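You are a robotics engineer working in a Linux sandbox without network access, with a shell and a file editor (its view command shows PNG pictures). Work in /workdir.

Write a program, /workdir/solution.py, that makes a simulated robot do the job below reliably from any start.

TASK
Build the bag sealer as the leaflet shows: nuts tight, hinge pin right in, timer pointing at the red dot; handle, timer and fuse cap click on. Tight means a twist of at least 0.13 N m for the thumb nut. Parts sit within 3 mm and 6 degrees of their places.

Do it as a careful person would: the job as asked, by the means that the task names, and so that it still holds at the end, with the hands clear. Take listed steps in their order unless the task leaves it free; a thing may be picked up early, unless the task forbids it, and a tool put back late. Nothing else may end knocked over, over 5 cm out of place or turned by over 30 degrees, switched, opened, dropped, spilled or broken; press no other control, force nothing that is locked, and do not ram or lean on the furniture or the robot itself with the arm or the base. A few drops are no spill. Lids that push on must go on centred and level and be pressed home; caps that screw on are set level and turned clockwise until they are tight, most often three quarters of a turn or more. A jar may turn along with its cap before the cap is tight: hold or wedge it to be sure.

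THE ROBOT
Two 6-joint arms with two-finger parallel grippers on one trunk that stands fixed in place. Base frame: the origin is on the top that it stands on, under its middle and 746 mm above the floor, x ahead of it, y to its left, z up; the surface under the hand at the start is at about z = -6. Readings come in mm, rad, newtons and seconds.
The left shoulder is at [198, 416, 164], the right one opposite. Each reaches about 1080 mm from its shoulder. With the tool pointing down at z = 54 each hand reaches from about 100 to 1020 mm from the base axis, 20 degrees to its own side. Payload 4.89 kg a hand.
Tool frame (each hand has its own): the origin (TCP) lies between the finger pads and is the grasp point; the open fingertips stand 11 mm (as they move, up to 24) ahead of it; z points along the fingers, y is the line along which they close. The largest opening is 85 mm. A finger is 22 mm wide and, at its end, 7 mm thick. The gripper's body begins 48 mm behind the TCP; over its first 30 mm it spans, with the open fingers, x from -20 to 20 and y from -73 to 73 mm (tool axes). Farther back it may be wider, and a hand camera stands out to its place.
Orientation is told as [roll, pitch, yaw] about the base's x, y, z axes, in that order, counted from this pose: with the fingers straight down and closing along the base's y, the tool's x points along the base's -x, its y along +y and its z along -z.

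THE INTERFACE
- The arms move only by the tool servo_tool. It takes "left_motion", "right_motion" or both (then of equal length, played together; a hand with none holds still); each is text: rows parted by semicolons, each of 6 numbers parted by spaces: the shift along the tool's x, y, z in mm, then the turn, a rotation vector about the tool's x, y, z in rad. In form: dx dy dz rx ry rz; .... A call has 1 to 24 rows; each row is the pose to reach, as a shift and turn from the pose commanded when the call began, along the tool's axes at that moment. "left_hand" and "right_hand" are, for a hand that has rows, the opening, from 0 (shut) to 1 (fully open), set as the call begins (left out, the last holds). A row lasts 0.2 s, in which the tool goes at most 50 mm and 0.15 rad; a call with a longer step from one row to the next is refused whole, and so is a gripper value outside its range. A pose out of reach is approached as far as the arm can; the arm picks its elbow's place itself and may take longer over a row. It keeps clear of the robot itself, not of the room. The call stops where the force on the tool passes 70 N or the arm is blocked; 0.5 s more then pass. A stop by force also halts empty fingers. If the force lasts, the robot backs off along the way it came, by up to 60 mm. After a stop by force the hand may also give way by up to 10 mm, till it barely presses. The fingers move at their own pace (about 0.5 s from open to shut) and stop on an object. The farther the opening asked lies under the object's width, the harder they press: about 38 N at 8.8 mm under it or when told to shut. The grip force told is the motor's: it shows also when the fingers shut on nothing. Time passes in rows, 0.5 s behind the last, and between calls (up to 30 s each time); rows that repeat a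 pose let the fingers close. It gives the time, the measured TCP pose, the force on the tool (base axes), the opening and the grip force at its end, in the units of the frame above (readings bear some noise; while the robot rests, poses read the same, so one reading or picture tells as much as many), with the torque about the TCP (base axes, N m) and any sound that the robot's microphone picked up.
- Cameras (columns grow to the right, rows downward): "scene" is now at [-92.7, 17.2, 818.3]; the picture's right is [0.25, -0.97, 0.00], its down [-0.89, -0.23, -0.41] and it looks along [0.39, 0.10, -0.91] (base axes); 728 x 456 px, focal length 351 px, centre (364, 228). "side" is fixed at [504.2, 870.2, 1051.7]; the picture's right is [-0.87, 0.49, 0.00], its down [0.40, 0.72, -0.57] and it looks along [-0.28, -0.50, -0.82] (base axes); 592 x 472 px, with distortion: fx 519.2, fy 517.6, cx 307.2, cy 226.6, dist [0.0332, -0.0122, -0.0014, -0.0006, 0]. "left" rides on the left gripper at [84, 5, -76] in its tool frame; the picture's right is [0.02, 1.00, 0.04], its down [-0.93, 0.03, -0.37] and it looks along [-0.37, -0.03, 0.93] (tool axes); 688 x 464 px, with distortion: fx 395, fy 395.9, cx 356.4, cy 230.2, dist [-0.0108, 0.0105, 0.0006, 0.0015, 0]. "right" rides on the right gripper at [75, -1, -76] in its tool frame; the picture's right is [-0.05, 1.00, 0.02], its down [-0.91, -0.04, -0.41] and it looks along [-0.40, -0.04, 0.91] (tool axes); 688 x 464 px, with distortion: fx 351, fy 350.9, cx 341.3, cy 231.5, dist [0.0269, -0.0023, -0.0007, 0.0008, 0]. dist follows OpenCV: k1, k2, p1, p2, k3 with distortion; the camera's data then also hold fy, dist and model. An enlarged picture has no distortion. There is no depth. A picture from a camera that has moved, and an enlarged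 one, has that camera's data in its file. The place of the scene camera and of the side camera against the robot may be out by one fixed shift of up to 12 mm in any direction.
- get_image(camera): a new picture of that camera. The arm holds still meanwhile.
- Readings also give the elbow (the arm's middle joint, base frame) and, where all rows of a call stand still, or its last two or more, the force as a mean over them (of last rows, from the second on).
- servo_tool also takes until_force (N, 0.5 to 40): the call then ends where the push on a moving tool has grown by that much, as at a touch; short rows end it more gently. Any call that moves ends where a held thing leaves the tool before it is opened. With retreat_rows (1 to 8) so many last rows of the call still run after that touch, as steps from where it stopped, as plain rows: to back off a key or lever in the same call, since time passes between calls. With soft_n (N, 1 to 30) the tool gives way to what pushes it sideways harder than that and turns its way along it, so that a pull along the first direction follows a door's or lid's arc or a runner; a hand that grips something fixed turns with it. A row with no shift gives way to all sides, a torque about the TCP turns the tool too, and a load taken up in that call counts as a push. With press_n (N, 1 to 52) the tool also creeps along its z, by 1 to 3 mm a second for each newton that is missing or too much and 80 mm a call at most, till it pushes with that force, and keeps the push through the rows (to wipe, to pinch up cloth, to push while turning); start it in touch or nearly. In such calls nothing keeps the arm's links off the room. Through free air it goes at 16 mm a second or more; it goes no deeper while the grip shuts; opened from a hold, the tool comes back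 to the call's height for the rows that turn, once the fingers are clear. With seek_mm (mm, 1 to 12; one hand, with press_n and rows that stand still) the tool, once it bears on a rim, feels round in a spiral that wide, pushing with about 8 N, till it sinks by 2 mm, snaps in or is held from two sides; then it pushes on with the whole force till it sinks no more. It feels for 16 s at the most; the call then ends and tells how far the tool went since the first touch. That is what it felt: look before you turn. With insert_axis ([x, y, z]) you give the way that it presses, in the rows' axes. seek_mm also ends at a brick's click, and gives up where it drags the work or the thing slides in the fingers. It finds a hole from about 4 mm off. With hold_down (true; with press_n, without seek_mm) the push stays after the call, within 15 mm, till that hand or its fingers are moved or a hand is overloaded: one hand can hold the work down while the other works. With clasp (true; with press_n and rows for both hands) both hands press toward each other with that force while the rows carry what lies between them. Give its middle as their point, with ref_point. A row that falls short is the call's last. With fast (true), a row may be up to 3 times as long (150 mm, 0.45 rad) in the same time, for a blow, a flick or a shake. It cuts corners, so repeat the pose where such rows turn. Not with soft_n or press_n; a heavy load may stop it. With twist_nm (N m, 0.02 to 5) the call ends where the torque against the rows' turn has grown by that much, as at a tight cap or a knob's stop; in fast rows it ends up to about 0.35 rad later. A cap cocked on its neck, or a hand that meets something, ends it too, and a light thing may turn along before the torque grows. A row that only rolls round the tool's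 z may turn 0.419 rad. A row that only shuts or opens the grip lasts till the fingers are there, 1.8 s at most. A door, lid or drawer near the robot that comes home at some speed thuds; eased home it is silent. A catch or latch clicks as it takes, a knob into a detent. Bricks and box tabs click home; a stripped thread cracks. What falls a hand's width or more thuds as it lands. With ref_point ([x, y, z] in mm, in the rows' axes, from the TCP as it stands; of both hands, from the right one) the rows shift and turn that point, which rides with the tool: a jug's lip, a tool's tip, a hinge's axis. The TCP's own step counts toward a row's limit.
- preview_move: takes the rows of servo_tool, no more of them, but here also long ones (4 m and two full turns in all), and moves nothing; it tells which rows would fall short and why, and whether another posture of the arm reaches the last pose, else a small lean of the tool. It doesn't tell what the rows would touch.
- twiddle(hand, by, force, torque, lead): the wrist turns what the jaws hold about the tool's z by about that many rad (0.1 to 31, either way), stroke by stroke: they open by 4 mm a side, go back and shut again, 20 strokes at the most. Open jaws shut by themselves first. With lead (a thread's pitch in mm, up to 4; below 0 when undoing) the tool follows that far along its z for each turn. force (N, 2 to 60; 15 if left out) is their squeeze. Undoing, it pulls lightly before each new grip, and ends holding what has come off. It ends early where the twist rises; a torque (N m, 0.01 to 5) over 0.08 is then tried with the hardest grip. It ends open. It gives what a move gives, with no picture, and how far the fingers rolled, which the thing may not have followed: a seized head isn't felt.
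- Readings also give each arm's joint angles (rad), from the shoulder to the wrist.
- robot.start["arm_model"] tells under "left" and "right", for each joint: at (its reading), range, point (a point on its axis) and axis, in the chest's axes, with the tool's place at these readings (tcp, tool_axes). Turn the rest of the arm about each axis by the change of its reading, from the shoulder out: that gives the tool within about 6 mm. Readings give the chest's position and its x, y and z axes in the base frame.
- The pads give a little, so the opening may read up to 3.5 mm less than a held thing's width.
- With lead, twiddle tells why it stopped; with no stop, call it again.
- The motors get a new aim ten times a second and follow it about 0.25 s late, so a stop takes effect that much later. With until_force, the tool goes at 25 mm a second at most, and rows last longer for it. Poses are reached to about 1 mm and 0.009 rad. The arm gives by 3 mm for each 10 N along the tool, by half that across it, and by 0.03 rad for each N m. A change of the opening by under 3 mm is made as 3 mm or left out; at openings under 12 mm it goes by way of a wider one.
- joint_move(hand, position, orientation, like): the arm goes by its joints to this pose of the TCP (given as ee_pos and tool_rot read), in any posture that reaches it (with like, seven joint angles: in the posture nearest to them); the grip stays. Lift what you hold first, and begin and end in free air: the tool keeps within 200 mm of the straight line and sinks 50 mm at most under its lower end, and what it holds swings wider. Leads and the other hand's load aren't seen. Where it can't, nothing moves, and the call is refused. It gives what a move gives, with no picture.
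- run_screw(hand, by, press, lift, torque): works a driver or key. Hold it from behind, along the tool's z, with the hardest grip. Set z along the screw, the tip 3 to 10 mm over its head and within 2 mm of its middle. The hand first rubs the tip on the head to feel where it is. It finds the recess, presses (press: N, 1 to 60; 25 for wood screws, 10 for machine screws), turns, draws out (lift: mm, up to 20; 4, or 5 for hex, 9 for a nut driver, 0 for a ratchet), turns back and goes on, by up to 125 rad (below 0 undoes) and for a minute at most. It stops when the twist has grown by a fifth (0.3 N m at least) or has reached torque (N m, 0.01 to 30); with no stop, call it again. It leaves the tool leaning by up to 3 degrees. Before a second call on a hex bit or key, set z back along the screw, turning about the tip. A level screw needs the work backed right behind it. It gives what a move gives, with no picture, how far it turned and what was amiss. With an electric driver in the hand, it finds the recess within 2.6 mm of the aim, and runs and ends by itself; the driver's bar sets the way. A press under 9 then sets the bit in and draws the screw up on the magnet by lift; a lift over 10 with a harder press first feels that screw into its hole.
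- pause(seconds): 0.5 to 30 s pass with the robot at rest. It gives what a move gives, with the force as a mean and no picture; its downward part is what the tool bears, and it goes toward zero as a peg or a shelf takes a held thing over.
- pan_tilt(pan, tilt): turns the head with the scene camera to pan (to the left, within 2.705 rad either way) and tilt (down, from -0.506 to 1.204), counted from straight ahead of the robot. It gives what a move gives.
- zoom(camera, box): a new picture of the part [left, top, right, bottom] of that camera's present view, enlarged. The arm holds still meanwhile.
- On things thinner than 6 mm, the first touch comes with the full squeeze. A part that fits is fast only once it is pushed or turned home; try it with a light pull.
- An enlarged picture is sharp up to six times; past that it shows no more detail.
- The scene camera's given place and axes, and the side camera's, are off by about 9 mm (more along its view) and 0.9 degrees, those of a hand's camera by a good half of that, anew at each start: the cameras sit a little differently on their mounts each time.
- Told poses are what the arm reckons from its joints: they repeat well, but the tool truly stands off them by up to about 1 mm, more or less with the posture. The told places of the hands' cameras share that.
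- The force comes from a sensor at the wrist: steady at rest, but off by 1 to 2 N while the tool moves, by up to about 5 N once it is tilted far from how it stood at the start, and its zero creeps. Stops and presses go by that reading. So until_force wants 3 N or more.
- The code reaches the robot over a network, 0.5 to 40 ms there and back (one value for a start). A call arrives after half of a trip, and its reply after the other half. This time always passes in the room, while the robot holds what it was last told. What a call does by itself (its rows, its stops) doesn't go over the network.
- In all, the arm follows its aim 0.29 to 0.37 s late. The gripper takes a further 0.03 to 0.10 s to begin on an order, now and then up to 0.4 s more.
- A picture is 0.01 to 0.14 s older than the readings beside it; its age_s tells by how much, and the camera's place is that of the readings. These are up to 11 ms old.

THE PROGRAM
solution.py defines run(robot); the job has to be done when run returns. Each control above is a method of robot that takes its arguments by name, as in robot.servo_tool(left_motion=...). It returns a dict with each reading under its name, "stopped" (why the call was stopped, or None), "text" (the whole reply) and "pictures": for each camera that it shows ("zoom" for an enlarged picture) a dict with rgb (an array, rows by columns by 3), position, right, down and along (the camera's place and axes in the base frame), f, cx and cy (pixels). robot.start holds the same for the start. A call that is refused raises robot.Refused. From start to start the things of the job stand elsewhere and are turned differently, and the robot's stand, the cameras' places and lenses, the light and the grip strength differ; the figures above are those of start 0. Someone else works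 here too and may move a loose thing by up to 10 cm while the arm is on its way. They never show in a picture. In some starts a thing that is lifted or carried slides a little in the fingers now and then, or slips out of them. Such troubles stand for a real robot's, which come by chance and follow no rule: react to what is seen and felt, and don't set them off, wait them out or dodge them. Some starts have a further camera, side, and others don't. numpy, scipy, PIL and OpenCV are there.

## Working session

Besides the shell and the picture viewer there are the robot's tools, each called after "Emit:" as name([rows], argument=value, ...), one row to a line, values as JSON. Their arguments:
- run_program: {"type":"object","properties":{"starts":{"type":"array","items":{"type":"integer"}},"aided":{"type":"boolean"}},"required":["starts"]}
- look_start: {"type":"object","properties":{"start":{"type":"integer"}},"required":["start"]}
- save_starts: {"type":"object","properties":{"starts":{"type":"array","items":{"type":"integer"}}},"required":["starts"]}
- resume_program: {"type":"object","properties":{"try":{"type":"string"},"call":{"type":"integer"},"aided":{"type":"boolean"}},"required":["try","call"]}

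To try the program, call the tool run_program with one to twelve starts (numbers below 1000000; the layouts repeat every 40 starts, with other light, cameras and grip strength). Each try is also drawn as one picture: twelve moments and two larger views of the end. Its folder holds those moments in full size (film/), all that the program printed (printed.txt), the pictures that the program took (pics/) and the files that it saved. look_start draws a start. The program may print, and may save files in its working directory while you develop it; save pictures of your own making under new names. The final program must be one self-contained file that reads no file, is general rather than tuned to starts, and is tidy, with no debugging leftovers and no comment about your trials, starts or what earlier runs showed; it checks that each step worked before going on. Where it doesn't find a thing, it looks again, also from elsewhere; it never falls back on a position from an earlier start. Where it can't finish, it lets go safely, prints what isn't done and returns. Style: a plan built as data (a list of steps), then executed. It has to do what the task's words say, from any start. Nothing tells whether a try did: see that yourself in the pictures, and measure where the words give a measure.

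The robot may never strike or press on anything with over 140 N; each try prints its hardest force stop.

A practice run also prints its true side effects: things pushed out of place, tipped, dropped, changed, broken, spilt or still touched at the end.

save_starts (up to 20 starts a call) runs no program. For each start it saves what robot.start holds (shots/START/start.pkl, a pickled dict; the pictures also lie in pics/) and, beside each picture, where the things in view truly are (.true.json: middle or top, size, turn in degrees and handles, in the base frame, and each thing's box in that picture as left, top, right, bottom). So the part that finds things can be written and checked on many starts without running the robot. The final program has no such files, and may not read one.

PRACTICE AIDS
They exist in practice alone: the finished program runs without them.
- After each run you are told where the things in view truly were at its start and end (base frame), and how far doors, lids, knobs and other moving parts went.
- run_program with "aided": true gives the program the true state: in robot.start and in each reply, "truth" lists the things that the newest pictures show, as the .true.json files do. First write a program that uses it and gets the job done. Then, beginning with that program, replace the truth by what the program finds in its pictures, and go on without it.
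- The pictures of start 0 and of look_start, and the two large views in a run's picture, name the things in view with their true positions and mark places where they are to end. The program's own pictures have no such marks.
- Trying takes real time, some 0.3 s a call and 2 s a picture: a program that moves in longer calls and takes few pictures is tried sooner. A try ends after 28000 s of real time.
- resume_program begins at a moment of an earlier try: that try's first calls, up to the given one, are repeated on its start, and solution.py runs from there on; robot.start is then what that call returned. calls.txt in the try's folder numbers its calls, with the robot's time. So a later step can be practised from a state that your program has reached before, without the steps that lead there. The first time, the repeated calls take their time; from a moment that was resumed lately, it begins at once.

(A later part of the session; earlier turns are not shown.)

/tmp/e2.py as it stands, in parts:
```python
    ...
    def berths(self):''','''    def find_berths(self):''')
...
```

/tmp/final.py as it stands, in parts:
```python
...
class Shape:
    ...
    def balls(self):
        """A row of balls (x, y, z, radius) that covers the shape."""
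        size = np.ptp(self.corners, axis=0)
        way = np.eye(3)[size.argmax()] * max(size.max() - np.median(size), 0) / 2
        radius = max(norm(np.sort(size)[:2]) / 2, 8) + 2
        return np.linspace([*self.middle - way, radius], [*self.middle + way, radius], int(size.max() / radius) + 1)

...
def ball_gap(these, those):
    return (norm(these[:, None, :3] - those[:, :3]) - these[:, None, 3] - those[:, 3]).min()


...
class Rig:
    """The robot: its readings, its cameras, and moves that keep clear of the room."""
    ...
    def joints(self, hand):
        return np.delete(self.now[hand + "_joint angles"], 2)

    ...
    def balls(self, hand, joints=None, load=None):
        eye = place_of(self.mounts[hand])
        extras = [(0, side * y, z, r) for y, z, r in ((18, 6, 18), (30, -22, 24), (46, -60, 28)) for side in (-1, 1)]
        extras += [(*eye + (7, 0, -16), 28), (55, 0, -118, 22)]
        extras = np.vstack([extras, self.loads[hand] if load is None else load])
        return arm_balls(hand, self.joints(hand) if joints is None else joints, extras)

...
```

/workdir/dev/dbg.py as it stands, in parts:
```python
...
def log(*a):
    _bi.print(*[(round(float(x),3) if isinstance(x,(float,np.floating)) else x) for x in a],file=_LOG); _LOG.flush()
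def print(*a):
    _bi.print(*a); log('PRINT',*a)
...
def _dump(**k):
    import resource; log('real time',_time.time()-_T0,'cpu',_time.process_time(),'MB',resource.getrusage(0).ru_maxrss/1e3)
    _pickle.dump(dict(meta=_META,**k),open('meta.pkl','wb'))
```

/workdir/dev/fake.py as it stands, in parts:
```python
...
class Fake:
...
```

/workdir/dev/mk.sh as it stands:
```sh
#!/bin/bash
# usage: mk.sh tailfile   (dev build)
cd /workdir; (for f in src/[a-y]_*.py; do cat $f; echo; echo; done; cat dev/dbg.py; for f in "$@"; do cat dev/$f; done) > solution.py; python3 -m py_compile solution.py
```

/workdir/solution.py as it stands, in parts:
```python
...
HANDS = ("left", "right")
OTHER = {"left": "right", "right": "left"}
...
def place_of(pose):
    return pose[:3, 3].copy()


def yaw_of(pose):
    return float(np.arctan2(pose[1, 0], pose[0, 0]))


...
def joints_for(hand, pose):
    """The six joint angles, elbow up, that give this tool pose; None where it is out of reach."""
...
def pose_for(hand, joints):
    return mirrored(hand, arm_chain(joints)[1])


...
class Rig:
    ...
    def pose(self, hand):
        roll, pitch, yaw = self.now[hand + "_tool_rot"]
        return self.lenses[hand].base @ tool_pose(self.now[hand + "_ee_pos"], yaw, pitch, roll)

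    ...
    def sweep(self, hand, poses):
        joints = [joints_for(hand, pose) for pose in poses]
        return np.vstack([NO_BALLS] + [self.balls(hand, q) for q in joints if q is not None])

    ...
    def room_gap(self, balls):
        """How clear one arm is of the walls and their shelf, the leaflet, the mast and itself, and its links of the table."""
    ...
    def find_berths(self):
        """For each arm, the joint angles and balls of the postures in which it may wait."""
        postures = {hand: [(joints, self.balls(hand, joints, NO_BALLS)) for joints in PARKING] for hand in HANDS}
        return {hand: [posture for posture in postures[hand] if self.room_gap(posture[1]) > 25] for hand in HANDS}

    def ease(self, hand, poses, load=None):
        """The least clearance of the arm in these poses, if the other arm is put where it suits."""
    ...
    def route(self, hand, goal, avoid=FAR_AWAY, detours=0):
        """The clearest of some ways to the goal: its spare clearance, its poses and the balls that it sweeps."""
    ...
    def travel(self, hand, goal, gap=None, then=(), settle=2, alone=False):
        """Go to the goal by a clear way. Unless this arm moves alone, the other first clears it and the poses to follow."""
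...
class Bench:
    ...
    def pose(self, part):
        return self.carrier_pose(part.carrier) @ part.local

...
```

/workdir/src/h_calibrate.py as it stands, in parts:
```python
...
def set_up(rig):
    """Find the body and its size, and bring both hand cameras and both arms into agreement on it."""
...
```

Emit:
run_program(starts=[520,521,522,523,524,525,527,529,530,531,532,533])

```text
start 520: the program ran to its end; ended at 82 s after 50 calls; force stops 0; side effects: none; picture: runs/026_start520/film.png
truly, at the start (base frame, mm): sealer body middle [275.0, 157.0, 42.0], turned 40.0 degrees; insulating bar middle [192.0, -113.0, 15.0], turned -6.0 degrees; heating strip middle [356.0, 377.0, 12.0], turned -172.0 degrees; non-stick cover middle [201.0, -178.0, 12.0], turned -14.0 degrees; clamp strip middle [364.0, 464.0, 12.0], turned -178.0 degrees; clamp strip middle [355.0, 419.0, 12.0], turned 5.0 degrees; ceramic fuse middle [373.0, 509.0, 17.0], turned -130.0 degrees; pressure arm middle [171.0, -275.0, 25.0], turned -6.0 degrees; hinge pin middle [487.0, 493.0, 9.0], turned -91.0 degrees; thumb nut middle [225.0, 452.0, 8.0], turned 21.0 degrees; thumb nut middle [261.0, 565.0, 8.0], turned -123.0 degrees; thumb nut middle [288.0, 538.0, 8.0], turned -158.0 degrees; thumb nut middle [249.0, 580.0, 8.0], turned 26.0 degrees; fuse cap middle [446.0, 537.0, 13.0], turned -167.0 degrees; timer knob middle [504.0, 413.0, 11.0], turned -68.0 degrees; arm handle middle [514.0, 555.0, 17.0], turned 16.0 degrees
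truly, at the end (base frame, mm): sealer body middle [275.0, 157.0, 42.0], turned 40.0 degrees; insulating bar middle [192.0, -113.0, 15.0], turned -6.0 degrees; heating strip middle [356.0, 377.0, 12.0], turned -172.0 degrees; non-stick cover middle [201.0, -178.0, 12.0], turned -14.0 degrees; clamp strip middle [364.0, 464.0, 12.0], turned -178.0 degrees; clamp strip middle [355.0, 419.0, 12.0], turned 5.0 degrees; ceramic fuse middle [373.0, 509.0, 17.0], turned -130.0 degrees; pressure arm middle [171.0, -275.0, 25.0], turned -6.0 degrees; hinge pin middle [487.0, 493.0, 9.0], turned -91.0 degrees; thumb nut middle [225.0, 452.0, 8.0], turned 21.0 degrees; thumb nut middle [261.0, 565.0, 8.0], turned -123.0 degrees; thumb nut middle [288.0, 538.0, 8.0], turned -158.0 degrees; thumb nut middle [249.0, 580.0, 8.0], turned 26.0 degrees; fuse cap middle [446.0, 537.0, 13.0], turned -167.0 degrees; timer knob middle [504.0, 413.0, 11.0], turned -68.0 degrees; arm handle middle [514.0, 555.0, 17.0], turned 16.0 degrees
Stopped: the arms are in each other's way
Not done: insulating bar, heating strip, non-stick cover, clamp strip, clamp strip, thumb nut, thumb nut, thumb nut, thumb nut, ceramic fuse, fuse cap, timer knob, pressure arm, hinge pin, arm handle

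start 521: the program ran to its end; ended at 2043 s after 1047 calls; force stops 0; side effects: none; picture: runs/026_start521/film.png
truly, at the start (base frame, mm): sealer body middle [408.0, 97.0, 48.0], turned -138.0 degrees; insulating bar middle [316.0, -113.0, 20.0], turned 174.0 degrees; heating strip middle [423.0, 317.0, 17.0], turned 2.0 degrees; non-stick cover middle [314.0, -192.0, 17.0], turned -2.0 degrees; clamp strip middle [434.0, 410.0, 17.0], turned -1.0 degrees; clamp strip middle [429.0, 359.0, 17.0], turned 180.0 degrees; ceramic fuse middle [455.0, 443.0, 22.0], turned 121.0 degrees; pressure arm middle [233.0, -254.0, 28.0], turned -4.0 degrees; hinge pin middle [571.0, 420.0, 13.0], turned -98.0 degrees; thumb nut middle [303.0, 359.0, 12.0], turned 86.0 degrees; thumb nut middle [280.0, 510.0, 3.0], turned 10.0 degrees; thumb nut middle [362.0, 477.0, 12.0], turned -114.0 degrees; thumb nut middle [362.0, 522.0, 12.0], turned -60.0 degrees; fuse cap middle [446.0, 261.0, 8.0], turned -13.0 degrees; timer knob middle [500.0, 508.0, 15.0], turned -134.0 degrees; arm handle middle [615.0, 496.0, 22.0], turned 62.0 degrees
truly, at the end (base frame, mm): sealer body middle [407.0, 98.0, 48.0], turned -138.0 degrees; insulating bar middle [439.0, 99.0, 54.0], turned -138.0 degrees; heating strip middle [439.0, 99.0, 62.0], turned 42.0 degrees; non-stick cover middle [439.0, 100.0, 59.0], turned 42.0 degrees; clamp strip middle [456.0, 81.0, 59.0], turned 42.0 degrees; clamp strip middle [423.0, 118.0, 59.0], turned -138.0 degrees; ceramic fuse middle [473.0, 215.0, 71.0], turned 22.0 degrees; pressure arm middle [425.0, 85.0, 85.0], turned -138.0 degrees; hinge pin middle [326.0, 4.0, 83.0], turned -138.0 degrees; thumb nut middle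 [474.0, 164.0, 68.0], turned -8.0 degrees; thumb nut middle [371.0, 72.0, 68.0], turned -145.0 degrees; thumb nut middle [404.0, 35.0, 68.0], turned 28.0 degrees; thumb nut middle [507.0, 128.0, 68.0], turned 150.0 degrees; fuse cap middle [472.0, 215.0, 79.0], turned -91.0 degrees; timer knob middle [400.0, 143.0, 65.0], turned -138.0 degrees; arm handle middle [506.0, 158.0, 111.0], turned 9.0 degrees
fuse cap: it has slipped out of the fingers
pressure arm: it has slipped out of the fingers
The bag sealer is built.

start 522: the program ran to its end; ended at 1932 s after 1014 calls; force stops 0; side effects: none; picture: runs/026_start522/film.png
truly, at the start (base frame, mm): sealer body middle [329.0, -196.0, 45.0], turned 22.0 degrees; insulating bar middle [373.0, -414.0, 18.0], turned -19.0 degrees; heating strip middle [375.0, 36.0, 14.0], turned -166.0 degrees; non-stick cover middle [347.0, -487.0, 14.0], turned -19.0 degrees; clamp strip middle [356.0, 123.0, 15.0], turned -159.0 degrees; clamp strip middle [366.0, 83.0, 15.0], turned 21.0 degrees; ceramic fuse middle [350.0, 163.0, 20.0], turned 97.0 degrees; pressure arm middle [255.0, -625.0, 6.0], turned 170.0 degrees; hinge pin middle [476.0, 188.0, 11.0], turned -77.0 degrees; thumb nut middle [250.0, 64.0, 10.0], turned -89.0 degrees; thumb nut middle [202.0, 247.0, 1.0], turned 84.0 degrees; thumb nut middle [289.0, 143.0, 10.0], turned -31.0 degrees; thumb nut middle [290.0, 206.0, 10.0], turned -163.0 degrees; fuse cap middle [497.0, 233.0, 16.0], turned 56.0 degrees; timer knob middle [495.0, 105.0, 13.0], turned -171.0 degrees; arm handle middle [509.0, 24.0, 11.0], turned 9.0 degrees
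truly, at the end (base frame, mm): sealer body middle [328.0, -195.0, 45.0], turned 23.0 degrees; insulating bar middle [298.0, -187.0, 51.0], turned 23.0 degrees; heating strip middle [299.0, -187.0, 59.0], turned -157.0 degrees; non-stick cover middle [298.0, -187.0, 55.0], turned 23.0 degrees; clamp strip middle [288.0, -164.0, 56.0], turned -157.0 degrees; clamp strip middle [308.0, -209.0, 56.0], turned 23.0 degrees; ceramic fuse middle [231.0, -282.0, 67.0], turned 117.0 degrees; pressure arm middle [317.0, -179.0, 81.0], turned 23.0 degrees; hinge pin middle [433.0, -135.0, 79.0], turned 22.0 degrees; thumb nut middle [245.0, -235.0, 65.0], turned -34.0 degrees; thumb nut middle [226.0, -191.0, 65.0], turned -42.0 degrees; thumb nut middle [351.0, -138.0, 65.0], turned 74.0 degrees; thumb nut middle [370.0, -183.0, 65.0], turned 11.0 degrees; fuse cap middle [230.0, -282.0, 75.0], turned -2.0 degrees; timer knob middle [320.0, -239.0, 61.0], turned 24.0 degrees; arm handle middle [219.0, -221.0, 106.0], turned -17.0 degrees
The bag sealer is built.

start 523: the program ran to its end; ended at 1923 s after 980 calls; force stops 0; side effects: none; picture: runs/026_start523/film.png
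truly, at the start (base frame, mm): sealer body middle [371.0, 7.0, 46.0], turned 127.0 degrees; insulating bar middle [318.0, -198.0, 19.0], turned 173.0 degrees; heating strip middle [400.0, 218.0, 16.0], turned 163.0 degrees; non-stick cover middle [309.0, -287.0, 16.0], turned -17.0 degrees; clamp strip middle [425.0, 297.0, 16.0], turned -16.0 degrees; clamp strip middle [414.0, 258.0, 16.0], turned 163.0 degrees; ceramic fuse middle [435.0, 327.0, 21.0], turned -20.0 degrees; pressure arm middle [356.0, -414.0, 27.0], turned -41.0 degrees; hinge pin middle [557.0, 294.0, 12.0], turned -107.0 degrees; thumb nut middle [246.0, 330.0, 3.0], turned 107.0 degrees; thumb nut middle [276.0, 448.0, 3.0], turned 6.0 degrees; thumb nut middle [379.0, 351.0, 12.0], turned 176.0 degrees; thumb nut middle [381.0, 417.0, 12.0], turned 155.0 degrees; fuse cap middle [566.0, 416.0, 9.0], turned 48.0 degrees; timer knob middle [543.0, 349.0, 14.0], turned 126.0 degrees; arm handle middle [555.0, 198.0, 21.0], turned 114.0 degrees
truly, at the end (base frame, mm): sealer body middle [369.0, 6.0, 46.0], turned 128.0 degrees; insulating bar middle [369.0, -24.0, 51.0], turned 128.0 degrees; heating strip middle [369.0, -25.0, 60.0], turned 128.0 degrees; non-stick cover middle [369.0, -24.0, 56.0], turned -52.0 degrees; clamp strip middle [350.0, -39.0, 57.0], turned -53.0 degrees; clamp strip middle [387.0, -10.0, 57.0], turned 127.0 degrees; ceramic fuse middle [477.0, -64.0, 68.0], turned -37.0 degrees; pressure arm middle [358.0, -9.0, 81.0], turned 128.0 degrees; hinge pin middle [286.0, 91.0, 80.0], turned 128.0 degrees; thumb nut middle [309.0, 14.0, 65.0], turned 71.0 degrees; thumb nut middle [390.0, -92.0, 65.0], turned -29.0 degrees; thumb nut middle [428.0, -62.0, 65.0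], turned 0.0 degrees; thumb nut middle [347.0, 43.0, 65.0], turned 16.0 degrees; fuse cap middle [477.0, -65.0, 75.0], turned -116.0 degrees; timer knob middle [413.0, 10.0, 62.0], turned 128.0 degrees; arm handle middle [422.0, -92.0, 106.0], turned 84.0 degrees
thumb nut: the fingers met something beside it
The bag sealer is built.

start 524: the program ran to its end; ended at 1802 s after 1010 calls; force stops 0; side effects: none; picture: runs/026_start524/film.png
truly, at the start (base frame, mm): sealer body middle [221.0, -85.0, 43.0], turned -123.0 degrees; insulating bar middle [285.0, -350.0, 16.0], turned 22.0 degrees; heating strip middle [273.0, 110.0, 13.0], turned 3.0 degrees; non-stick cover middle [313.0, -419.0, 13.0], turned 22.0 degrees; clamp strip middle [264.0, 199.0, 13.0], turned -166.0 degrees; clamp strip middle [269.0, 156.0, 13.0], turned 6.0 degrees; ceramic fuse middle [255.0, 225.0, 18.0], turned 18.0 degrees; pressure arm middle [340.0, -499.0, 27.0], turned 22.0 degrees; hinge pin middle [388.0, 244.0, 9.0], turned -85.0 degrees; thumb nut middle [131.0, 220.0, 9.0], turned -91.0 degrees; thumb nut middle [123.0, 269.0, 9.0], turned 2.0 degrees; thumb nut middle [182.0, 257.0, 9.0], turned 73.0 degrees; thumb nut middle [223.0, 334.0, 0.0], turned 5.0 degrees; fuse cap middle [210.0, 282.0, 14.0], turned -34.0 degrees; timer knob middle [136.0, 142.0, 11.0], turned -10.0 degrees; arm handle middle [285.0, 310.0, 18.0], turned 112.0 degrees
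truly, at the end (base frame, mm): sealer body middle [221.0, -86.0, 43.0], turned -123.0 degrees; insulating bar middle [249.0, -76.0, 48.0], turned 57.0 degrees; heating strip middle [249.0, -76.0, 56.0], turned 57.0 degrees; non-stick cover middle [249.0, -76.0, 53.0], turned 57.0 degrees; clamp strip middle [269.0, -89.0, 53.0], turned 57.0 degrees; clamp strip middle [229.0, -63.0, 53.0], turned -123.0 degrees; ceramic fuse middle [251.0, 37.0, 64.0], turned 39.0 degrees; pressure arm middle [240.0, -92.0, 77.0], turned -123.0 degrees; hinge pin middle [170.0, -190.0, 76.0], turned -123.0 degrees; thumb nut middle [265.0, -8.0, 61.0], turned -133.0 degrees; thumb nut middle [194.0, -118.0, 61.0], turned 9.0 degrees; thumb nut middle [233.0, -144.0, 61.0], turned 57.0 degrees; thumb nut middle [304.0, -34.0, 61.0], turned -145.0 degrees; fuse cap middle [251.0, 37.0, 71.0], turned -70.0 degrees; timer knob middle [203.0, -46.0, 58.0], turned -123.0 degrees; arm handle middle [296.0, -5.0, 101.0], turned 60.0 degrees
fuse cap: it is no longer where it was seen
fuse cap: the fingers met something beside it
The bag sealer is built.

start 525: the program ran to its end; ended at 1718 s after 1000 calls; force stops 0; side effects: none; picture: runs/026_start525/film.png
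truly, at the start (base frame, mm): sealer body middle [288.0, 37.0, 49.0], turned 171.0 degrees; insulating bar middle [229.0, -117.0, 22.0], turned 13.0 degrees; heating strip middle [376.0, 281.0, 18.0], turned -178.0 degrees; non-stick cover middle [246.0, -192.0, 18.0], turned 13.0 degrees; clamp strip middle [372.0, 370.0, 19.0], turned 11.0 degrees; clamp strip middle [369.0, 325.0, 19.0], turned -175.0 degrees; ceramic fuse middle [386.0, 417.0, 24.0], turned -71.0 degrees; pressure arm middle [261.0, -277.0, 33.0], turned 13.0 degrees; hinge pin middle [496.0, 409.0, 15.0], turned -88.0 degrees; thumb nut middle [256.0, 331.0, 14.0], turned 179.0 degrees; thumb nut middle [211.0, 467.0, 9.0], turned -122.0 degrees; thumb nut middle [339.0, 399.0, 14.0], turned 76.0 degrees; thumb nut middle [385.0, 449.0, 14.0], turned -44.0 degrees; fuse cap middle [422.0, 422.0, 20.0], turned 150.0 degrees; timer knob middle [206.0, 418.0, 8.0], turned -33.0 degrees; arm handle middle [493.0, 484.0, 24.0], turned -165.0 degrees
truly, at the end (base frame, mm): sealer body middle [288.0, 38.0, 49.0], turned 171.0 degrees; insulating bar middle [309.0, 14.0, 54.0], turned -9.0 degrees; heating strip middle [309.0, 14.0, 63.0], turned 171.0 degrees; non-stick cover middle [309.0, 14.0, 59.0], turned -9.0 degrees; clamp strip middle [305.0, -10.0, 60.0], turned -9.0 degrees; clamp strip middle [312.0, 39.0, 60.0], turned 171.0 degrees; ceramic fuse middle [416.0, 59.0, 71.0], turned -121.0 degrees; pressure arm middle [290.0, 17.0, 84.0], turned 170.0 degrees; hinge pin middle [168.0, 43.0, 83.0], turned 170.0 degrees; thumb nut middle [379.0, 28.0, 68.0], turned -121.0 degrees; thumb nut middle [246.0, 50.0, 68.0], turned 2.0 degrees; thumb nut middle [238.0, 2.0, 68.0], turned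 76.0 degrees; thumb nut middle [371.0, -20.0, 68.0], turned -31.0 degrees; fuse cap middle [416.0, 60.0, 79.0], turned 69.0 degrees; timer knob middle [318.0, 71.0, 65.0], turned 171.0 degrees; arm handle middle [395.0, 0.0, 110.0], turned -171.0 degrees
timer knob: the fingers met something beside it
The bag sealer is built.

start 527: the program ran to its end; ended at 1910 s after 1018 calls; force stops 0; side effects: none; picture: runs/026_start527/film.png
truly, at the start (base frame, mm): sealer body middle [228.0, -40.0, 48.0], turned -66.0 degrees; insulating bar middle [360.0, -282.0, 21.0], turned 6.0 degrees; heating strip middle [275.0, 159.0, 18.0], turned -161.0 degrees; non-stick cover middle [343.0, -351.0, 18.0], turned -4.0 degrees; clamp strip middle [260.0, 244.0, 19.0], turned 21.0 degrees; clamp strip middle [264.0, 202.0, 19.0], turned 11.0 degrees; ceramic fuse middle [253.0, 301.0, 23.0], turned -126.0 degrees; pressure arm middle [333.0, -436.0, 33.0], turned -4.0 degrees; hinge pin middle [380.0, 295.0, 15.0], turned -80.0 degrees; thumb nut middle [116.0, 181.0, 5.0], turned 91.0 degrees; thumb nut middle [175.0, 279.0, 14.0], turned -56.0 degrees; thumb nut middle [195.0, 314.0, 14.0], turned -69.0 degrees; fuse cap middle [163.0, 323.0, 20.0], turned 57.0 degrees; timer knob middle [349.0, 327.0, 17.0], turned -69.0 degrees; arm handle middle [392.0, 384.0, 23.0], turned 41.0 degrees; leaflet middle [592.0, -73.0, 132.0], turned -77.0 degrees
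truly, at the end (base frame, mm): sealer body middle [226.0, -40.0, 48.0], turned -66.0 degrees; insulating bar middle [234.0, -10.0, 53.0], turned 114.0 degrees; heating strip middle [234.0, -11.0, 61.0], turned 114.0 degrees; non-stick cover middle [234.0, -11.0, 58.0], turned 114.0 degrees; clamp strip middle [255.0, -1.0, 59.0], turned -66.0 degrees; clamp strip middle [213.0, -20.0, 59.0], turned -66.0 degrees; ceramic fuse middle [139.0, 53.0, 70.0], turned -97.0 degrees; pressure arm middle [242.0, -28.0, 83.0], turned -66.0 degrees; hinge pin middle [287.0, -141.0, 81.0], turned -66.0 degrees; thumb nut middle [185.0, 40.0, 67.0], turned -167.0 degrees; thumb nut middle [228.0, 59.0, 67.0], turned 57.0 degrees; thumb nut middle [282.0, -61.0, 67.0], turned 124.0 degrees; thumb nut middle [239.0, -80.0, 67.0], turned -43.0 degrees; fuse cap middle [139.0, 53.0, 77.0], turned 146.0 degrees; timer knob middle [183.0, -33.0, 64.0], turned -65.0 degrees; arm handle middle [200.0, 67.0, 107.0], turned 55.0 degrees
The bag sealer is built.

start 529: the program ran to its end; ended at 1809 s after 962 calls; force stops 0; side effects: none; picture: runs/026_start529/film.png
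truly, at the start (base frame, mm): sealer body middle [258.0, -95.0, 47.0], turned 24.0 degrees; insulating bar middle [303.0, -361.0, 19.0], turned 168.0 degrees; heating strip middle [324.0, 76.0, 15.0], turned -2.0 degrees; non-stick cover middle [308.0, -432.0, 15.0], turned -7.0 degrees; clamp strip middle [332.0, 167.0, 16.0], turned 160.0 degrees; clamp strip middle [326.0, 119.0, 16.0], turned 173.0 degrees; ceramic fuse middle [336.0, 196.0, 21.0], turned -166.0 degrees; pressure arm middle [306.0, -528.0, 26.0], turned -21.0 degrees; hinge pin middle [461.0, 195.0, 12.0], turned -92.0 degrees; thumb nut middle [228.0, 229.0, 11.0], turned -178.0 degrees; thumb nut middle [92.0, 260.0, 2.0], turned 21.0 degrees; thumb nut middle [377.0, 203.0, 11.0], turned 145.0 degrees; thumb nut middle [333.0, 261.0, 11.0], turned -154.0 degrees; fuse cap middle [204.0, 124.0, 17.0], turned -164.0 degrees; timer knob middle [195.0, 220.0, 14.0], turned 173.0 degrees; arm handle middle [428.0, 271.0, 21.0], turned -131.0 degrees
truly, at the end (base frame, mm): sealer body middle [257.0, -96.0, 47.0], turned 24.0 degrees; insulating bar middle [226.0, -88.0, 52.0], turned -155.0 degrees; heating strip middle [226.0, -88.0, 61.0], turned 24.0 degrees; non-stick cover middle [226.0, -87.0, 57.0], turned 24.0 degrees; clamp strip middle [216.0, -65.0, 58.0], turned -156.0 degrees; clamp strip middle [236.0, -111.0, 58.0], turned -156.0 degrees; ceramic fuse middle [159.0, -188.0, 69.0], turned -170.0 degrees; pressure arm middle [245.0, -79.0, 83.0], turned 25.0 degrees; hinge pin middle [363.0, -31.0, 82.0], turned 24.0 degrees; thumb nut middle [173.0, -139.0, 67.0], turned 104.0 degrees; thumb nut middle [152.0, -94.0, 67.0], turned -120.0 degrees; thumb nut middle [279.0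, -36.0, 67.0], turned -16.0 degrees; thumb nut middle [300.0, -82.0, 67.0], turned 104.0 degrees; fuse cap middle [159.0, -188.0, 77.0], turned -107.0 degrees; timer knob middle [250.0, -141.0, 63.0], turned 25.0 degrees; arm handle middle [145.0, -125.0, 109.0], turned -58.0 degrees
The bag sealer is built.

start 530: the program ran to its end; ended at 1863 s after 949 calls; force stops 0; side effects: none; picture: runs/026_start530/film.png
truly, at the start (base frame, mm): sealer body middle [317.0, -69.0, 46.0], turned 71.0 degrees; insulating bar middle [394.0, -268.0, 18.0], turned 20.0 degrees; heating strip middle [256.0, 149.0, 14.0], turned -169.0 degrees; non-stick cover middle [395.0, -349.0, 14.0], turned 12.0 degrees; clamp strip middle [241.0, 235.0, 15.0], turned -166.0 degrees; clamp strip middle [249.0, 187.0, 15.0], turned 16.0 degrees; pressure arm middle [371.0, -519.0, 11.0], turned 37.0 degrees; hinge pin middle [360.0, 294.0, 11.0], turned -79.0 degrees; thumb nut middle [139.0, 263.0, 10.0], turned -143.0 degrees; thumb nut middle [266.0, 297.0, 10.0], turned 75.0 degrees; thumb nut middle [177.0, 345.0, 10.0], turned 7.0 degrees; fuse cap middle [105.0, 192.0, 16.0], turned -126.0 degrees; timer knob middle [375.0, 243.0, 13.0], turned -54.0 degrees; arm handle middle [224.0, 314.0, 20.0], turned 118.0 degrees; leaflet middle [572.0, 64.0, 128.0], turned -78.0 degrees; small parts board middle [246.0, 247.0, 5.0], turned -79.0 degrees
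truly, at the end (base frame, mm): sealer body middle [316.0, -68.0, 46.0], turned 71.0 degrees; insulating bar middle [290.0, -85.0, 51.0], turned -109.0 degrees; heating strip middle [289.0, -85.0, 59.0], turned -109.0 degrees; non-stick cover middle [288.0, -85.0, 56.0], turned 71.0 degrees; clamp strip middle [267.0, -77.0, 56.0], turned 71.0 degrees; clamp strip middle [313.0, -93.0, 56.0], turned -109.0 degrees; ceramic fuse middle [317.0, -201.0, 68.0], turned 170.0 degrees; pressure arm middle [296.0, -67.0, 81.0], turned 72.0 degrees; hinge pin middle [340.0, 51.0, 80.0], turned 71.0 degrees; thumb nut middle [291.0, -158.0, 65.0], turned -8.0 degrees; thumb nut middle [244.0, -142.0, 65.0], turned 75.0 degrees; thumb nut middle [288.0, -12.0, 65.0], turned 177.0 degrees; thumb nut middle [334.0, -28.0, 65.0], turned -45.0 degrees; fuse cap middle [316.0, -200.0, 76.0], turned -82.0 degrees; timer knob middle [344.0, -103.0, 62.0], turned 71.0 degrees; arm handle middle [262.0, -169.0, 107.0], turned 116.0 degrees
clamp strip: the arms are in each other's way
The bag sealer is built.

start 531: the program ran to its end; ended at 1637 s after 941 calls; force stops 0; side effects: none; picture: runs/026_start531/film.png
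truly, at the start (base frame, mm): sealer body middle [442.0, 88.0, 46.0], turned 101.0 degrees; insulating bar middle [319.0, -150.0, 18.0], turned 172.0 degrees; heating strip middle [371.0, 295.0, 17.0], turned -12.0 degrees; non-stick cover middle [301.0, -232.0, 17.0], turned 7.0 degrees; clamp strip middle [384.0, 379.0, 17.0], turned 4.0 degrees; clamp strip middle [381.0, 336.0, 17.0], turned 173.0 degrees; ceramic fuse middle [375.0, 407.0, 22.0], turned -60.0 degrees; pressure arm middle [383.0, -385.0, 13.0], turned -28.0 degrees; hinge pin middle [511.0, 398.0, 13.0], turned -96.0 degrees; thumb nut middle [276.0, 422.0, 12.0], turned -142.0 degrees; thumb nut middle [293.0, 508.0, 12.0], turned 78.0 degrees; thumb nut middle [336.0, 435.0, 12.0], turned -68.0 degrees; thumb nut middle [379.0, 478.0, 12.0], turned 148.0 degrees; fuse cap middle [428.0, 421.0, 18.0], turned 152.0 degrees; timer knob middle [514.0, 359.0, 15.0], turned -155.0 degrees; arm handle middle [530.0, 285.0, 22.0], turned -108.0 degrees
truly, at the end (base frame, mm): sealer body middle [440.0, 89.0, 46.0], turned 101.0 degrees; insulating bar middle [426.0, 62.0, 52.0], turned 101.0 degrees; heating strip middle [426.0, 63.0, 59.0], turned -79.0 degrees; non-stick cover middle [426.0, 63.0, 56.0], turned 101.0 degrees; clamp strip middle [404.0, 58.0, 57.0], turned -79.0 degrees; clamp strip middle [449.0, 67.0, 57.0], turned 101.0 degrees; ceramic fuse middle [503.0, -20.0, 68.0], turned -12.0 degrees; pressure arm middle [423.0, 80.0, 80.0], turned 102.0 degrees; hinge pin middle [404.0, 199.0, 79.0], turned 101.0 degrees; thumb nut middle [391.0, 122.0, 65.0], turned 130.0 degrees; thumb nut middle [416.0, -6.0, 65.0], turned 24.0 degrees; thumb nut middle [462.0, 3.0, 65.0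], turned -167.0 degrees; thumb nut middle [436.0, 131.0, 65.0], turned 51.0 degrees; fuse cap middle [503.0, -20.0, 75.0], turned -176.0 degrees; timer knob middle [480.0, 73.0, 62.0], turned 102.0 degrees; arm handle middle [444.0, -20.0, 105.0], turned -122.0 degrees
The bag sealer is built.

start 532: the program ran to its end; ended at 1965 s after 1100 calls; force stops 0; side effects: none; picture: runs/026_start532/film.png
truly, at the start (base frame, mm): sealer body middle [340.0, -125.0, 43.0], turned -154.0 degrees; insulating bar middle [362.0, -291.0, 17.0], turned -157.0 degrees; heating strip middle [303.0, 154.0, 14.0], turned 179.0 degrees; non-stick cover middle [384.0, -353.0, 14.0], turned 14.0 degrees; clamp strip middle [296.0, 232.0, 14.0], turned -13.0 degrees; clamp strip middle [296.0, 197.0, 14.0], turned 171.0 degrees; pressure arm middle [411.0, -517.0, 10.0], turned -142.0 degrees; hinge pin middle [414.0, 276.0, 10.0], turned -85.0 degrees; thumb nut middle [181.0, 233.0, 9.0], turned 64.0 degrees; thumb nut middle [239.0, 293.0, 9.0], turned -72.0 degrees; fuse cap middle [111.0, 268.0, 7.0], turned -34.0 degrees; timer knob middle [428.0, 391.0, 4.0], turned 29.0 degrees; arm handle middle [404.0, 335.0, 19.0], turned 123.0 degrees; leaflet middle [627.0, -72.0, 128.0], turned -75.0 degrees
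truly, at the end (base frame, mm): sealer body middle [338.0, -125.0, 43.0], turned -154.0 degrees; insulating bar middle [367.0, -132.0, 49.0], turned -154.0 degrees; heating strip middle [368.0, -132.0, 56.0], turned -154.0 degrees; non-stick cover middle [367.0, -132.0, 53.0], turned 26.0 degrees; clamp strip middle [377.0, -153.0, 54.0], turned 26.0 degrees; clamp strip middle [357.0, -111.0, 54.0], turned -155.0 degrees; pressure arm middle [351.0, -140.0, 77.0], turned -155.0 degrees; hinge pin middle [241.0, -188.0, 76.0], turned -156.0 degrees; thumb nut middle [416.0, -83.0, 62.0], turned -55.0 degrees; thumb nut middle [299.0, -139.0, 62.0], turned -79.0 degrees; thumb nut middle [319.0, -181.0, 62.0], turned 173.0 degrees; thumb nut middle [436.0, -124.0, 62.0], turned -116.0 degrees; fuse cap middle [427.0, -37.0, 72.0], turned -23.0 degrees; timer knob middle [343.0, -83.0, 59.0], turned -154.0 degrees; arm handle middle [444.0, -96.0, 102.0], turned 164.0 degrees; small parts board middle [301.0, 243.0, 4.0], turned -85.0 degrees
thumb nut: the right arm fell short of its way
timer knob: it has slipped out of the fingers
pressure arm: it has slipped out of the fingers
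hinge pin: it has slipped out of the fingers
The bag sealer is built.

start 533: the program ran to its end; ended at 1874 s after 935 calls; force stops 0; side effects: none; picture: runs/026_start533/film.png
truly, at the start (base frame, mm): sealer body middle [282.0, -12.0, 44.0], turned 17.0 degrees; insulating bar middle [348.0, -195.0, 16.0], turned -180.0 degrees; heating strip middle [356.0, 224.0, 12.0], turned 178.0 degrees; non-stick cover middle [343.0, -279.0, 12.0], turned 0.0 degrees; clamp strip middle [344.0, 314.0, 13.0], turned 3.0 degrees; clamp strip middle [353.0, 263.0, 13.0], turned -4.0 degrees; ceramic fuse middle [335.0, 338.0, 18.0], turned -144.0 degrees; pressure arm middle [294.0, -446.0, 8.0], turned -159.0 degrees; hinge pin middle [474.0, 361.0, 9.0], turned -83.0 degrees; thumb nut middle [209.0, 256.0, 8.0], turned 68.0 degrees; thumb nut middle [174.0, 425.0, -1.0], turned 152.0 degrees; thumb nut middle [268.0, 352.0, 8.0], turned -153.0 degrees; thumb nut middle [240.0, 421.0, 8.0], turned 106.0 degrees; fuse cap middle [350.0, 396.0, 14.0], turned -136.0 degrees; timer knob middle [227.0, 340.0, 11.0], turned -51.0 degrees; arm handle middle [487.0, 454.0, 18.0], turned 104.0 degrees
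truly, at the end (base frame, mm): sealer body middle [281.0, -12.0, 44.0], turned 17.0 degrees; insulating bar middle [252.0, -1.0, 49.0], turned -163.0 degrees; heating strip middle [252.0, -1.0, 57.0], turned -163.0 degrees; non-stick cover middle [252.0, 0.0, 54.0], turned 17.0 degrees; clamp strip middle [244.0, 23.0, 54.0], turned 17.0 degrees; clamp strip middle [259.0, -24.0, 54.0], turned 17.0 degrees; ceramic fuse middle [174.0, -90.0, 66.0], turned -97.0 degrees; pressure arm middle [271.0, 5.0, 80.0], turned 18.0 degrees; hinge pin middle [393.0, 38.0, 78.0], turned 18.0 degrees; thumb nut middle [193.0, -44.0, 63.0], turned 63.0 degrees; thumb nut middle [179.0, 2.0, 63.0], turned 74.0 degrees; thumb nut middle [310.0, 43.0, 63.0], turned 119.0 degrees; thumb nut middle [324.0, -4.0, 63.0], turned 51.0 degrees; fuse cap middle [174.0, -91.0, 74.0], turned -90.0 degrees; timer knob middle [269.0, -56.0, 60.0], turned 16.0 degrees; arm handle middle [168.0, -28.0, 105.0], turned 132.0 degrees
The bag sealer is built.
```

View /workdir/runs/026_start520/film.png

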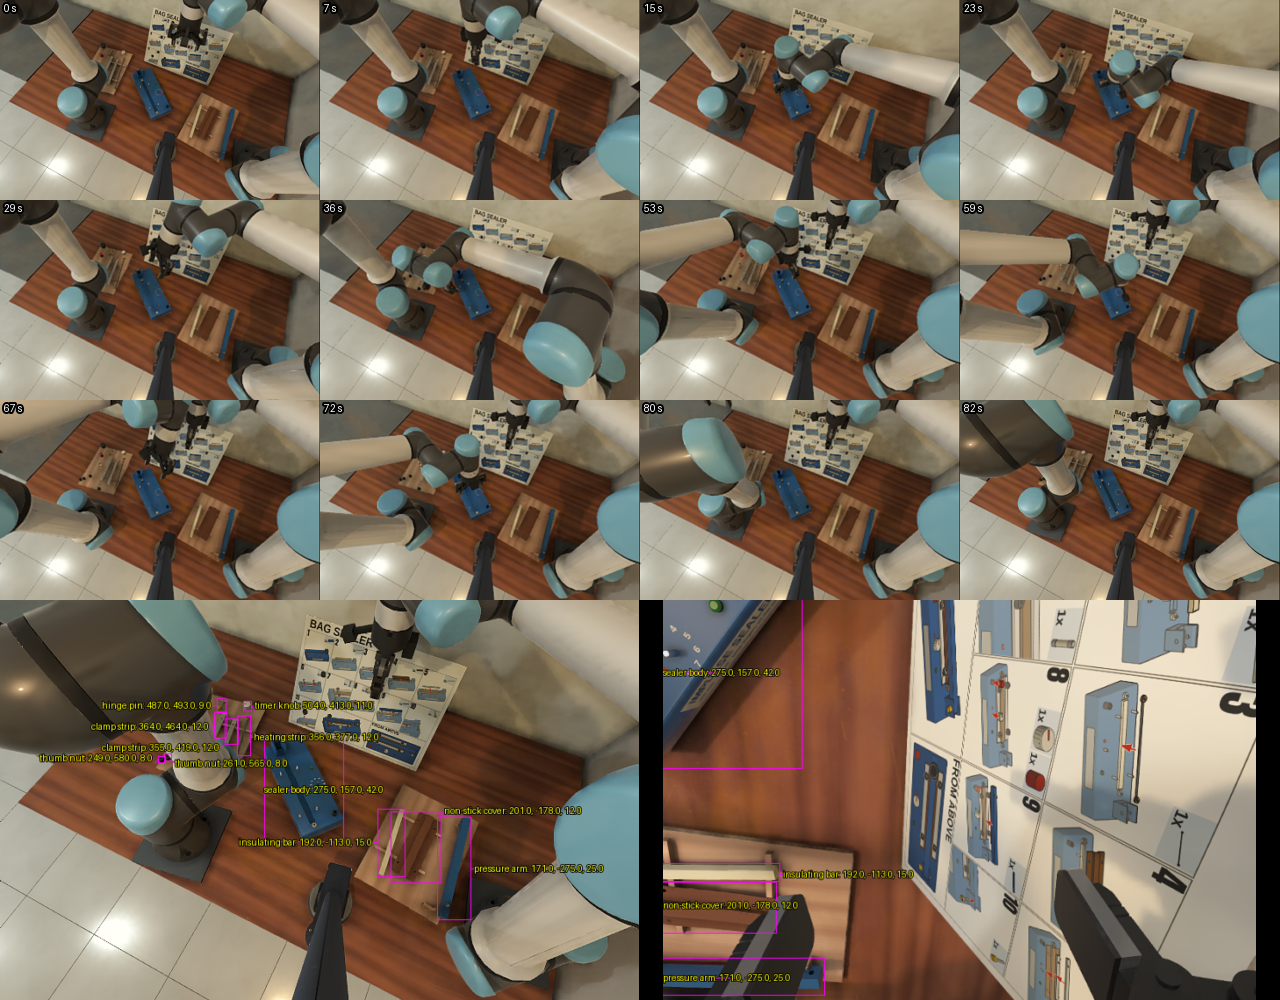

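```bash
cd /workdir; md5sum solution.py; cut -c1-160 runs/026_start520/calls.txt | tail -32; ls runs/026_start520/pics | tail -12; cat dev/fake.py; cat dev/t32.py
```

```text
2ef6bb5208874eef19bbfb29d8e392ed  solution.py
19 29.5 s zoom
20 32.9 s servo_tool
21 36.4 s servo_tool
22 36.4 s get_image
23 36.7 s zoom
24 36.8 s zoom
25 40.3 s servo_tool
26 45.8 s servo_tool
27 49.5 s servo_tool
28 49.6 s get_image
29 53.3 s servo_tool
30 53.3 s get_image
31 53.6 s zoom
32 53.6 s zoom
33 59.0 s servo_tool
34 59.0 s get_image
35 59.2 s zoom
36 59.3 s zoom
37 61.8 s servo_tool
38 61.8 s get_image
39 63.7 s zoom
40 63.8 s zoom
41 67.1 s servo_tool
42 67.1 s get_image
43 67.4 s zoom
44 67.5 s zoom
45 72.0 s servo_tool
46 72.0 s get_image
47 72.3 s zoom
48 72.4 s zoom
49 80.0 s servo_tool
50 82.3 s servo_tool
051_left.json
051_left.png
052_zoom.json
052_zoom.png
053_zoom.json
053_zoom.png
055_left.json
055_left.png
056_zoom.json
056_zoom.png
058_zoom.json
058_zoom.png
# kinematic stand-in for the robot (no pictures, no contacts)
class Fake:
    class Refused(Exception): pass
    def __init__(s,n): s.start=loadstart(n); s.now=dict(s.start); s.t=0
    def P(s,h): r=s.now[h+'_tool_rot']; return tool_pose(s.now[h+'_ee_pos'],r[2],r[1],r[0])
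    def servo_tool(s,**a):
        s.now=dict(s.now,stopped=None,text='')
        for h in HANDS:
            if h+'_motion' in a:
                rows=np.array([r.split() for r in a[h+'_motion'].split(';')],float); s.t+=0.2*len(rows)+0.5
                assert len(rows)<=24
                last=np.eye(4)
                for r in rows:
                    Q=shift(*r[:3])@turn(r[3:]); d=inverse(last)@Q; last=Q
                    assert norm(place_of(d))<=50 and norm(turn_of(d))<=0.1501,(r,)
                Q=s.P(h)@last; s.now[h+'_ee_pos']=place_of(Q); s.now[h+'_tool_rot']=Rotation.from_matrix((Q@DOWN)[:3,:3]).as_euler('xyz')
                q=joints_for(h,Q); assert q is not None; s.now[h+'_joint angles']=np.insert(q,2,0)
                if h+'_hand' in a: s.now[h+'_finger_gap']=max(85*a[h+'_hand'],getattr(s,'width',0)-1.5)
        return s.now
    def zoom(s,camera,box): return dict(s.now,pictures={'zoom':s.start['pictures'][camera]})
    def get_image(s,camera): return dict(s.now,pictures={camera:s.start['pictures'][camera]})
_tr=Rig.travel
def _travel(self,hand,goal,*a,**k):
    c=self.route(hand,goal)
    if c[0]<0: print('\n   ROUTE',hand,round(c[0],1),place_of(self.pose(hand)),self.joints(hand),place_of(goal),joints_for(hand,goal),round(self.ease(hand,[goal])))
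    return _tr(self,hand,goal,*a,**k)
Rig.travel=_travel
# kinematic smoke test of the whole plan with perfect sight
exec(open('/workdir/dev/sv.py').read())
Rig.travel=_tr
VERB=os.environ.get('V')
def log(*a):
    if VERB and str(a[0]).startswith(('choice','handing')): print(round(time.process_time()),*a)
_fe=fit_edges
def perfect():
    global fit_edges,fit_part,oriented
    fit_edges=lambda shape,pose,*a,**k: Fit(pose.copy(),.8,500,0.,.8)
    fit_part=lambda kind,pose,*a,**k: Fit(pose.copy(),.8,500,0.,.8)
    oriented=lambda k,p,v,b:p
Rig.look=lambda s,*a,**k: type('V',(),dict(pose=np.eye(4),eye=np.random.rand(3)*900))()
Rig.holds=lambda s,h:True
Fake.twiddle=lambda s,**k: dict(s.now,stopped='x',text='torque asked')
_pick=pick
def pick(b,p,c):
    b.rig.robot.width=c.width
    try: _pick(b,p,c)
    finally: b.rig.robot.width=0
_insp=inspect
def inspect(b,p,s,*a):
    if p.kind.name=='hinge pin' and not hasattr(p,'seen'): p.seen=1; b.put(p,b.seat(s)@shift(z=1.9))
    else: b.put(p,b.seat(s))
    return _insp(b,p,s)
_press=press
def press(b,*a):
    _press(b,*a); b.rig.clicks=1; return 0
for run in (sys.argv[3:] or RUNS[int(sys.argv[1])::int(sys.argv[2])]):
    fit_edges=_fe
    m,b0,V=survey(run); s=int(run.split('start')[1])
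    rig=Rig(Fake(s%40)); rig.table=m['table']; rig.leaflet=m["leaflet"]; rig.berths=rig.find_berths(); bench=Bench(rig,m['body'].copy(),m['scale'])
    A=[]
    for t in m['all']:
        if t['name'] in bench.kinds and not any(u['name']==t['name'] and norm(np.array(u['centre'])-t['centre'])<8 for u in A): A.append(t)
    for t in A:
        k=bench.kinds[t['name']]; P=true_pose(bench,t); c=np.array(t['centre'])
        if t['tilt']>45 or k.name=='pressure arm':
            R=[r for y in ([0] if k.round else np.arange(0,PI,PI/30)) for r in rests(k,level(c,y)) if abs(np.degrees(np.arccos(np.clip(r[2,2],-1,1)))-t['tilt'])<45]
            P=best_fit([_fe(k.shape,shift(*c-apply(r,k.shape.middle))@r,[v for v in V if v.inside(c[None])[0]][:2],(2,2,2,.01,.01,.2),(5,3,1.5),4) for r in R]).pose
        bench.put(Part(k,P),P)
    perfect(); bench.boards.append(rig.clutter); out=[]
    for st in PLAN:
        if not any(p.kind.name==st.name and p.carrier=='table' for p in bench.parts): out.append('-'); continue
        t0=time.time(); t1=rig.robot.t; ok=carry_out(bench,st); out.append(f"{'ok' if ok else 'FAIL'}:{time.time()-t0:.0f}/{rig.robot.t-t1:.0f}")
    clear_hands(rig,bench); print(run,*out,flush=True)
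```

Emit:
save_starts(starts=[520])

```text
shots/520: start.pkl, pics/000_scene.true.json, pics/000_right.true.json, pics/000_left.true.json, pics/000_side.true.json
```

```bash
cd /workdir/dev; cat > x_cal.py <<'EOF'
_G={}; _B=[]
_mw=Rig.make_way
def _mw2(self,hand,needed,insist=True):
    p=ball_gap(self.balls(hand),needed); _mw(self,hand,needed,insist)
    if p<=30: log('make_way',hand,p,'->',ball_gap(self.balls(hand),needed),self.joints(hand))
Rig.make_way=_mw2
_tv=Rig.travel
def _tv2(self,hand,goal,*a,**k):
    import copy
    st=dict(now={k:v for k,v in self.now.items() if k not in('pictures','arm_model','truth')},table=self.table.copy(),leaflet=self.leaflet.copy(),mounts=self.mounts,clutter=self.clutter,goal=goal,hand=hand,dice=copy.deepcopy(self.dice))
    try: return _tv(self,hand,goal,*a,**k)
    except Trouble as t:
        log('TROUBLE',t); _G.setdefault('stuck',[]).append(st); raise
Rig.travel=_tv2
def run(robot):
    try: set_up(Rig(robot)); print('calibrated')
    except Trouble as t: print(t)
    finally: _dump(**_G)
EOF
./mk.sh x_cal.py
```

```text
(no output)
```

Emit:
resume_program(try="026_start520", call=0)

```text
refused: call: 1 to 50 in that try
```

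Emit:
run_program(starts=[520], aided=true)

```text
start 520: the program ran to its end; ended at 73 s after 48 calls; force stops 0; side effects: none; picture: runs/028_start520/film.png
truly, at the start (base frame, mm): sealer body middle [275.0, 157.0, 42.0], turned 40.0 degrees; insulating bar middle [192.0, -113.0, 15.0], turned -6.0 degrees; heating strip middle [356.0, 377.0, 12.0], turned -172.0 degrees; non-stick cover middle [201.0, -178.0, 12.0], turned -14.0 degrees; clamp strip middle [364.0, 464.0, 12.0], turned -178.0 degrees; clamp strip middle [355.0, 419.0, 12.0], turned 5.0 degrees; ceramic fuse middle [373.0, 509.0, 17.0], turned -130.0 degrees; pressure arm middle [171.0, -275.0, 25.0], turned -6.0 degrees; hinge pin middle [487.0, 493.0, 9.0], turned -91.0 degrees; thumb nut middle [225.0, 452.0, 8.0], turned 21.0 degrees; thumb nut middle [261.0, 565.0, 8.0], turned -123.0 degrees; thumb nut middle [288.0, 538.0, 8.0], turned -158.0 degrees; thumb nut middle [249.0, 580.0, 8.0], turned 26.0 degrees; fuse cap middle [446.0, 537.0, 13.0], turned -167.0 degrees; timer knob middle [504.0, 413.0, 11.0], turned -68.0 degrees; arm handle middle [514.0, 555.0, 17.0], turned 16.0 degrees
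truly, at the end (base frame, mm): sealer body middle [275.0, 157.0, 42.0], turned 40.0 degrees; insulating bar middle [192.0, -113.0, 15.0], turned -6.0 degrees; heating strip middle [356.0, 377.0, 12.0], turned -172.0 degrees; non-stick cover middle [201.0, -178.0, 12.0], turned -14.0 degrees; clamp strip middle [364.0, 464.0, 12.0], turned -178.0 degrees; clamp strip middle [355.0, 419.0, 12.0], turned 5.0 degrees; ceramic fuse middle [373.0, 509.0, 17.0], turned -130.0 degrees; pressure arm middle [171.0, -275.0, 25.0], turned -6.0 degrees; hinge pin middle [487.0, 493.0, 9.0], turned -91.0 degrees; thumb nut middle [225.0, 452.0, 8.0], turned 21.0 degrees; thumb nut middle [261.0, 565.0, 8.0], turned -123.0 degrees; thumb nut middle [288.0, 538.0, 8.0], turned -158.0 degrees; thumb nut middle [249.0, 580.0, 8.0], turned 26.0 degrees; fuse cap middle [446.0, 537.0, 13.0], turned -167.0 degrees; timer knob middle [504.0, 413.0, 11.0], turned -68.0 degrees; arm handle middle [514.0, 555.0, 17.0], turned 16.0 degrees
the arms are in each other's way
```

```bash
cd /workdir; cp old/final_a.py solution.py; cd dev; grep -v "^   " ../runs/028_start520/log.txt; cat > t64.py <<'EOF'
exec(open('/workdir/dev/sv.py').read()); Rig.travel=_tr
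m=pickle.load(open('/workdir/runs/028_start520/meta.pkl','rb')); S=m['stuck'][0]
r=Fake(520); rig=Rig(r); rig.table,rig.leaflet,rig.clutter,rig.dice=S['table'],S['leaflet'],S['clutter'],S['dice']
rig.now=r.now=dict(S['now']); rig.aims={h:rig.pose(h) for h in HANDS}; rig.berths=rig.find_berths()
h,o,g=S['hand'],OTHER[S['hand']],S['goal']
print(place_of(rig.table),np.degrees(yaw_of(rig.table)),'goal',place_of(g),joints_for(h,g),'ease',rig.ease(h,[g]),'other',rig.joints(o),'room',rig.room_gap(rig.balls(o)))
need=rig.sweep(h,[g]); print('present',ball_gap(need,rig.balls(o)))
for j,b in rig.berths[o]:
    j2=np.r_[j[:5],np.clip(rig.joints(o)[5],-2.8,2.8)]; b2=rig.balls(o,j2)
    print(j[:3],'apart %.0f room %.0f | rolled: apart %.0f room %.0f'%(ball_gap(b,need),rig.room_gap(b),ball_gap(b2,need),rig.room_gap(b2)),'routes',[round(rig.route(o,pose_for(o,q),rig.balls(h),d)[0]) for q in(j,j2) for d in(0,40)])
try: rig.travel(h,g); print('ok',rig.joints(o))
except Trouble as t: print(t)
EOF
python3 t64.py
```

```text
find_body right 0.685 1311
align 0.681 894 [ -3.7  -20.75  -7.32]
station right 0.959 442
station right 0.842 916
station right 0.818 779
station right 0.847 1097
make_way left -0.142 -> 42.033 [-2.3   0.    1.75  1.75  1.57 -1.55]
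station right 0.795 1015
cal right [-1.53  3.54 -0.35] 0.945 [273.51 156.77  -5.97] 0.703 [0.12 0.16 0.14 0.06 0.17]
make_way right -86.974 -> 28.475 [0.6  0.25 1.5  1.75 1.57 2.17]
find_body left 0.639 1296
align 0.684 894 [-4.42 -6.79  8.57]
make_way right 21.693 -> 21.693 [0.6  0.25 1.5  1.75 1.57 2.17]
station left 0.817 729
station left 0.765 788
station left 0.686 759
station left 0.794 1086
station left 0.855 436
cal left [-5.43  4.98  8.19] 0.946 [273.81 156.78  -6.18] 0.704 [0.34 0.23 0.25 0.08 0.15]
make_way right -9.644 -> -9.644 [0.6  0.25 1.5  1.75 1.57 2.17]
TROUBLE the arms are in each other's way
PRINT the arms are in each other's way
real time 84.21 cpu 14.937 MB 345.576
[708.48 117.21  -3.75] -7.0 goal [357.97 170.14 168.88] [ 0.26  0.01  1.98  1.56  1.44 -2.87] ease 22.585271851346747 other [0.6  0.25 1.5  1.75 1.57 2.17] room 66.26857836541721
present -9.64400132533082
[0.6  0.25 1.5 ] apart 38 room 73 | rolled: apart -10 room 66 routes [47, 47, 46, 46]
the arms are in each other's way
```

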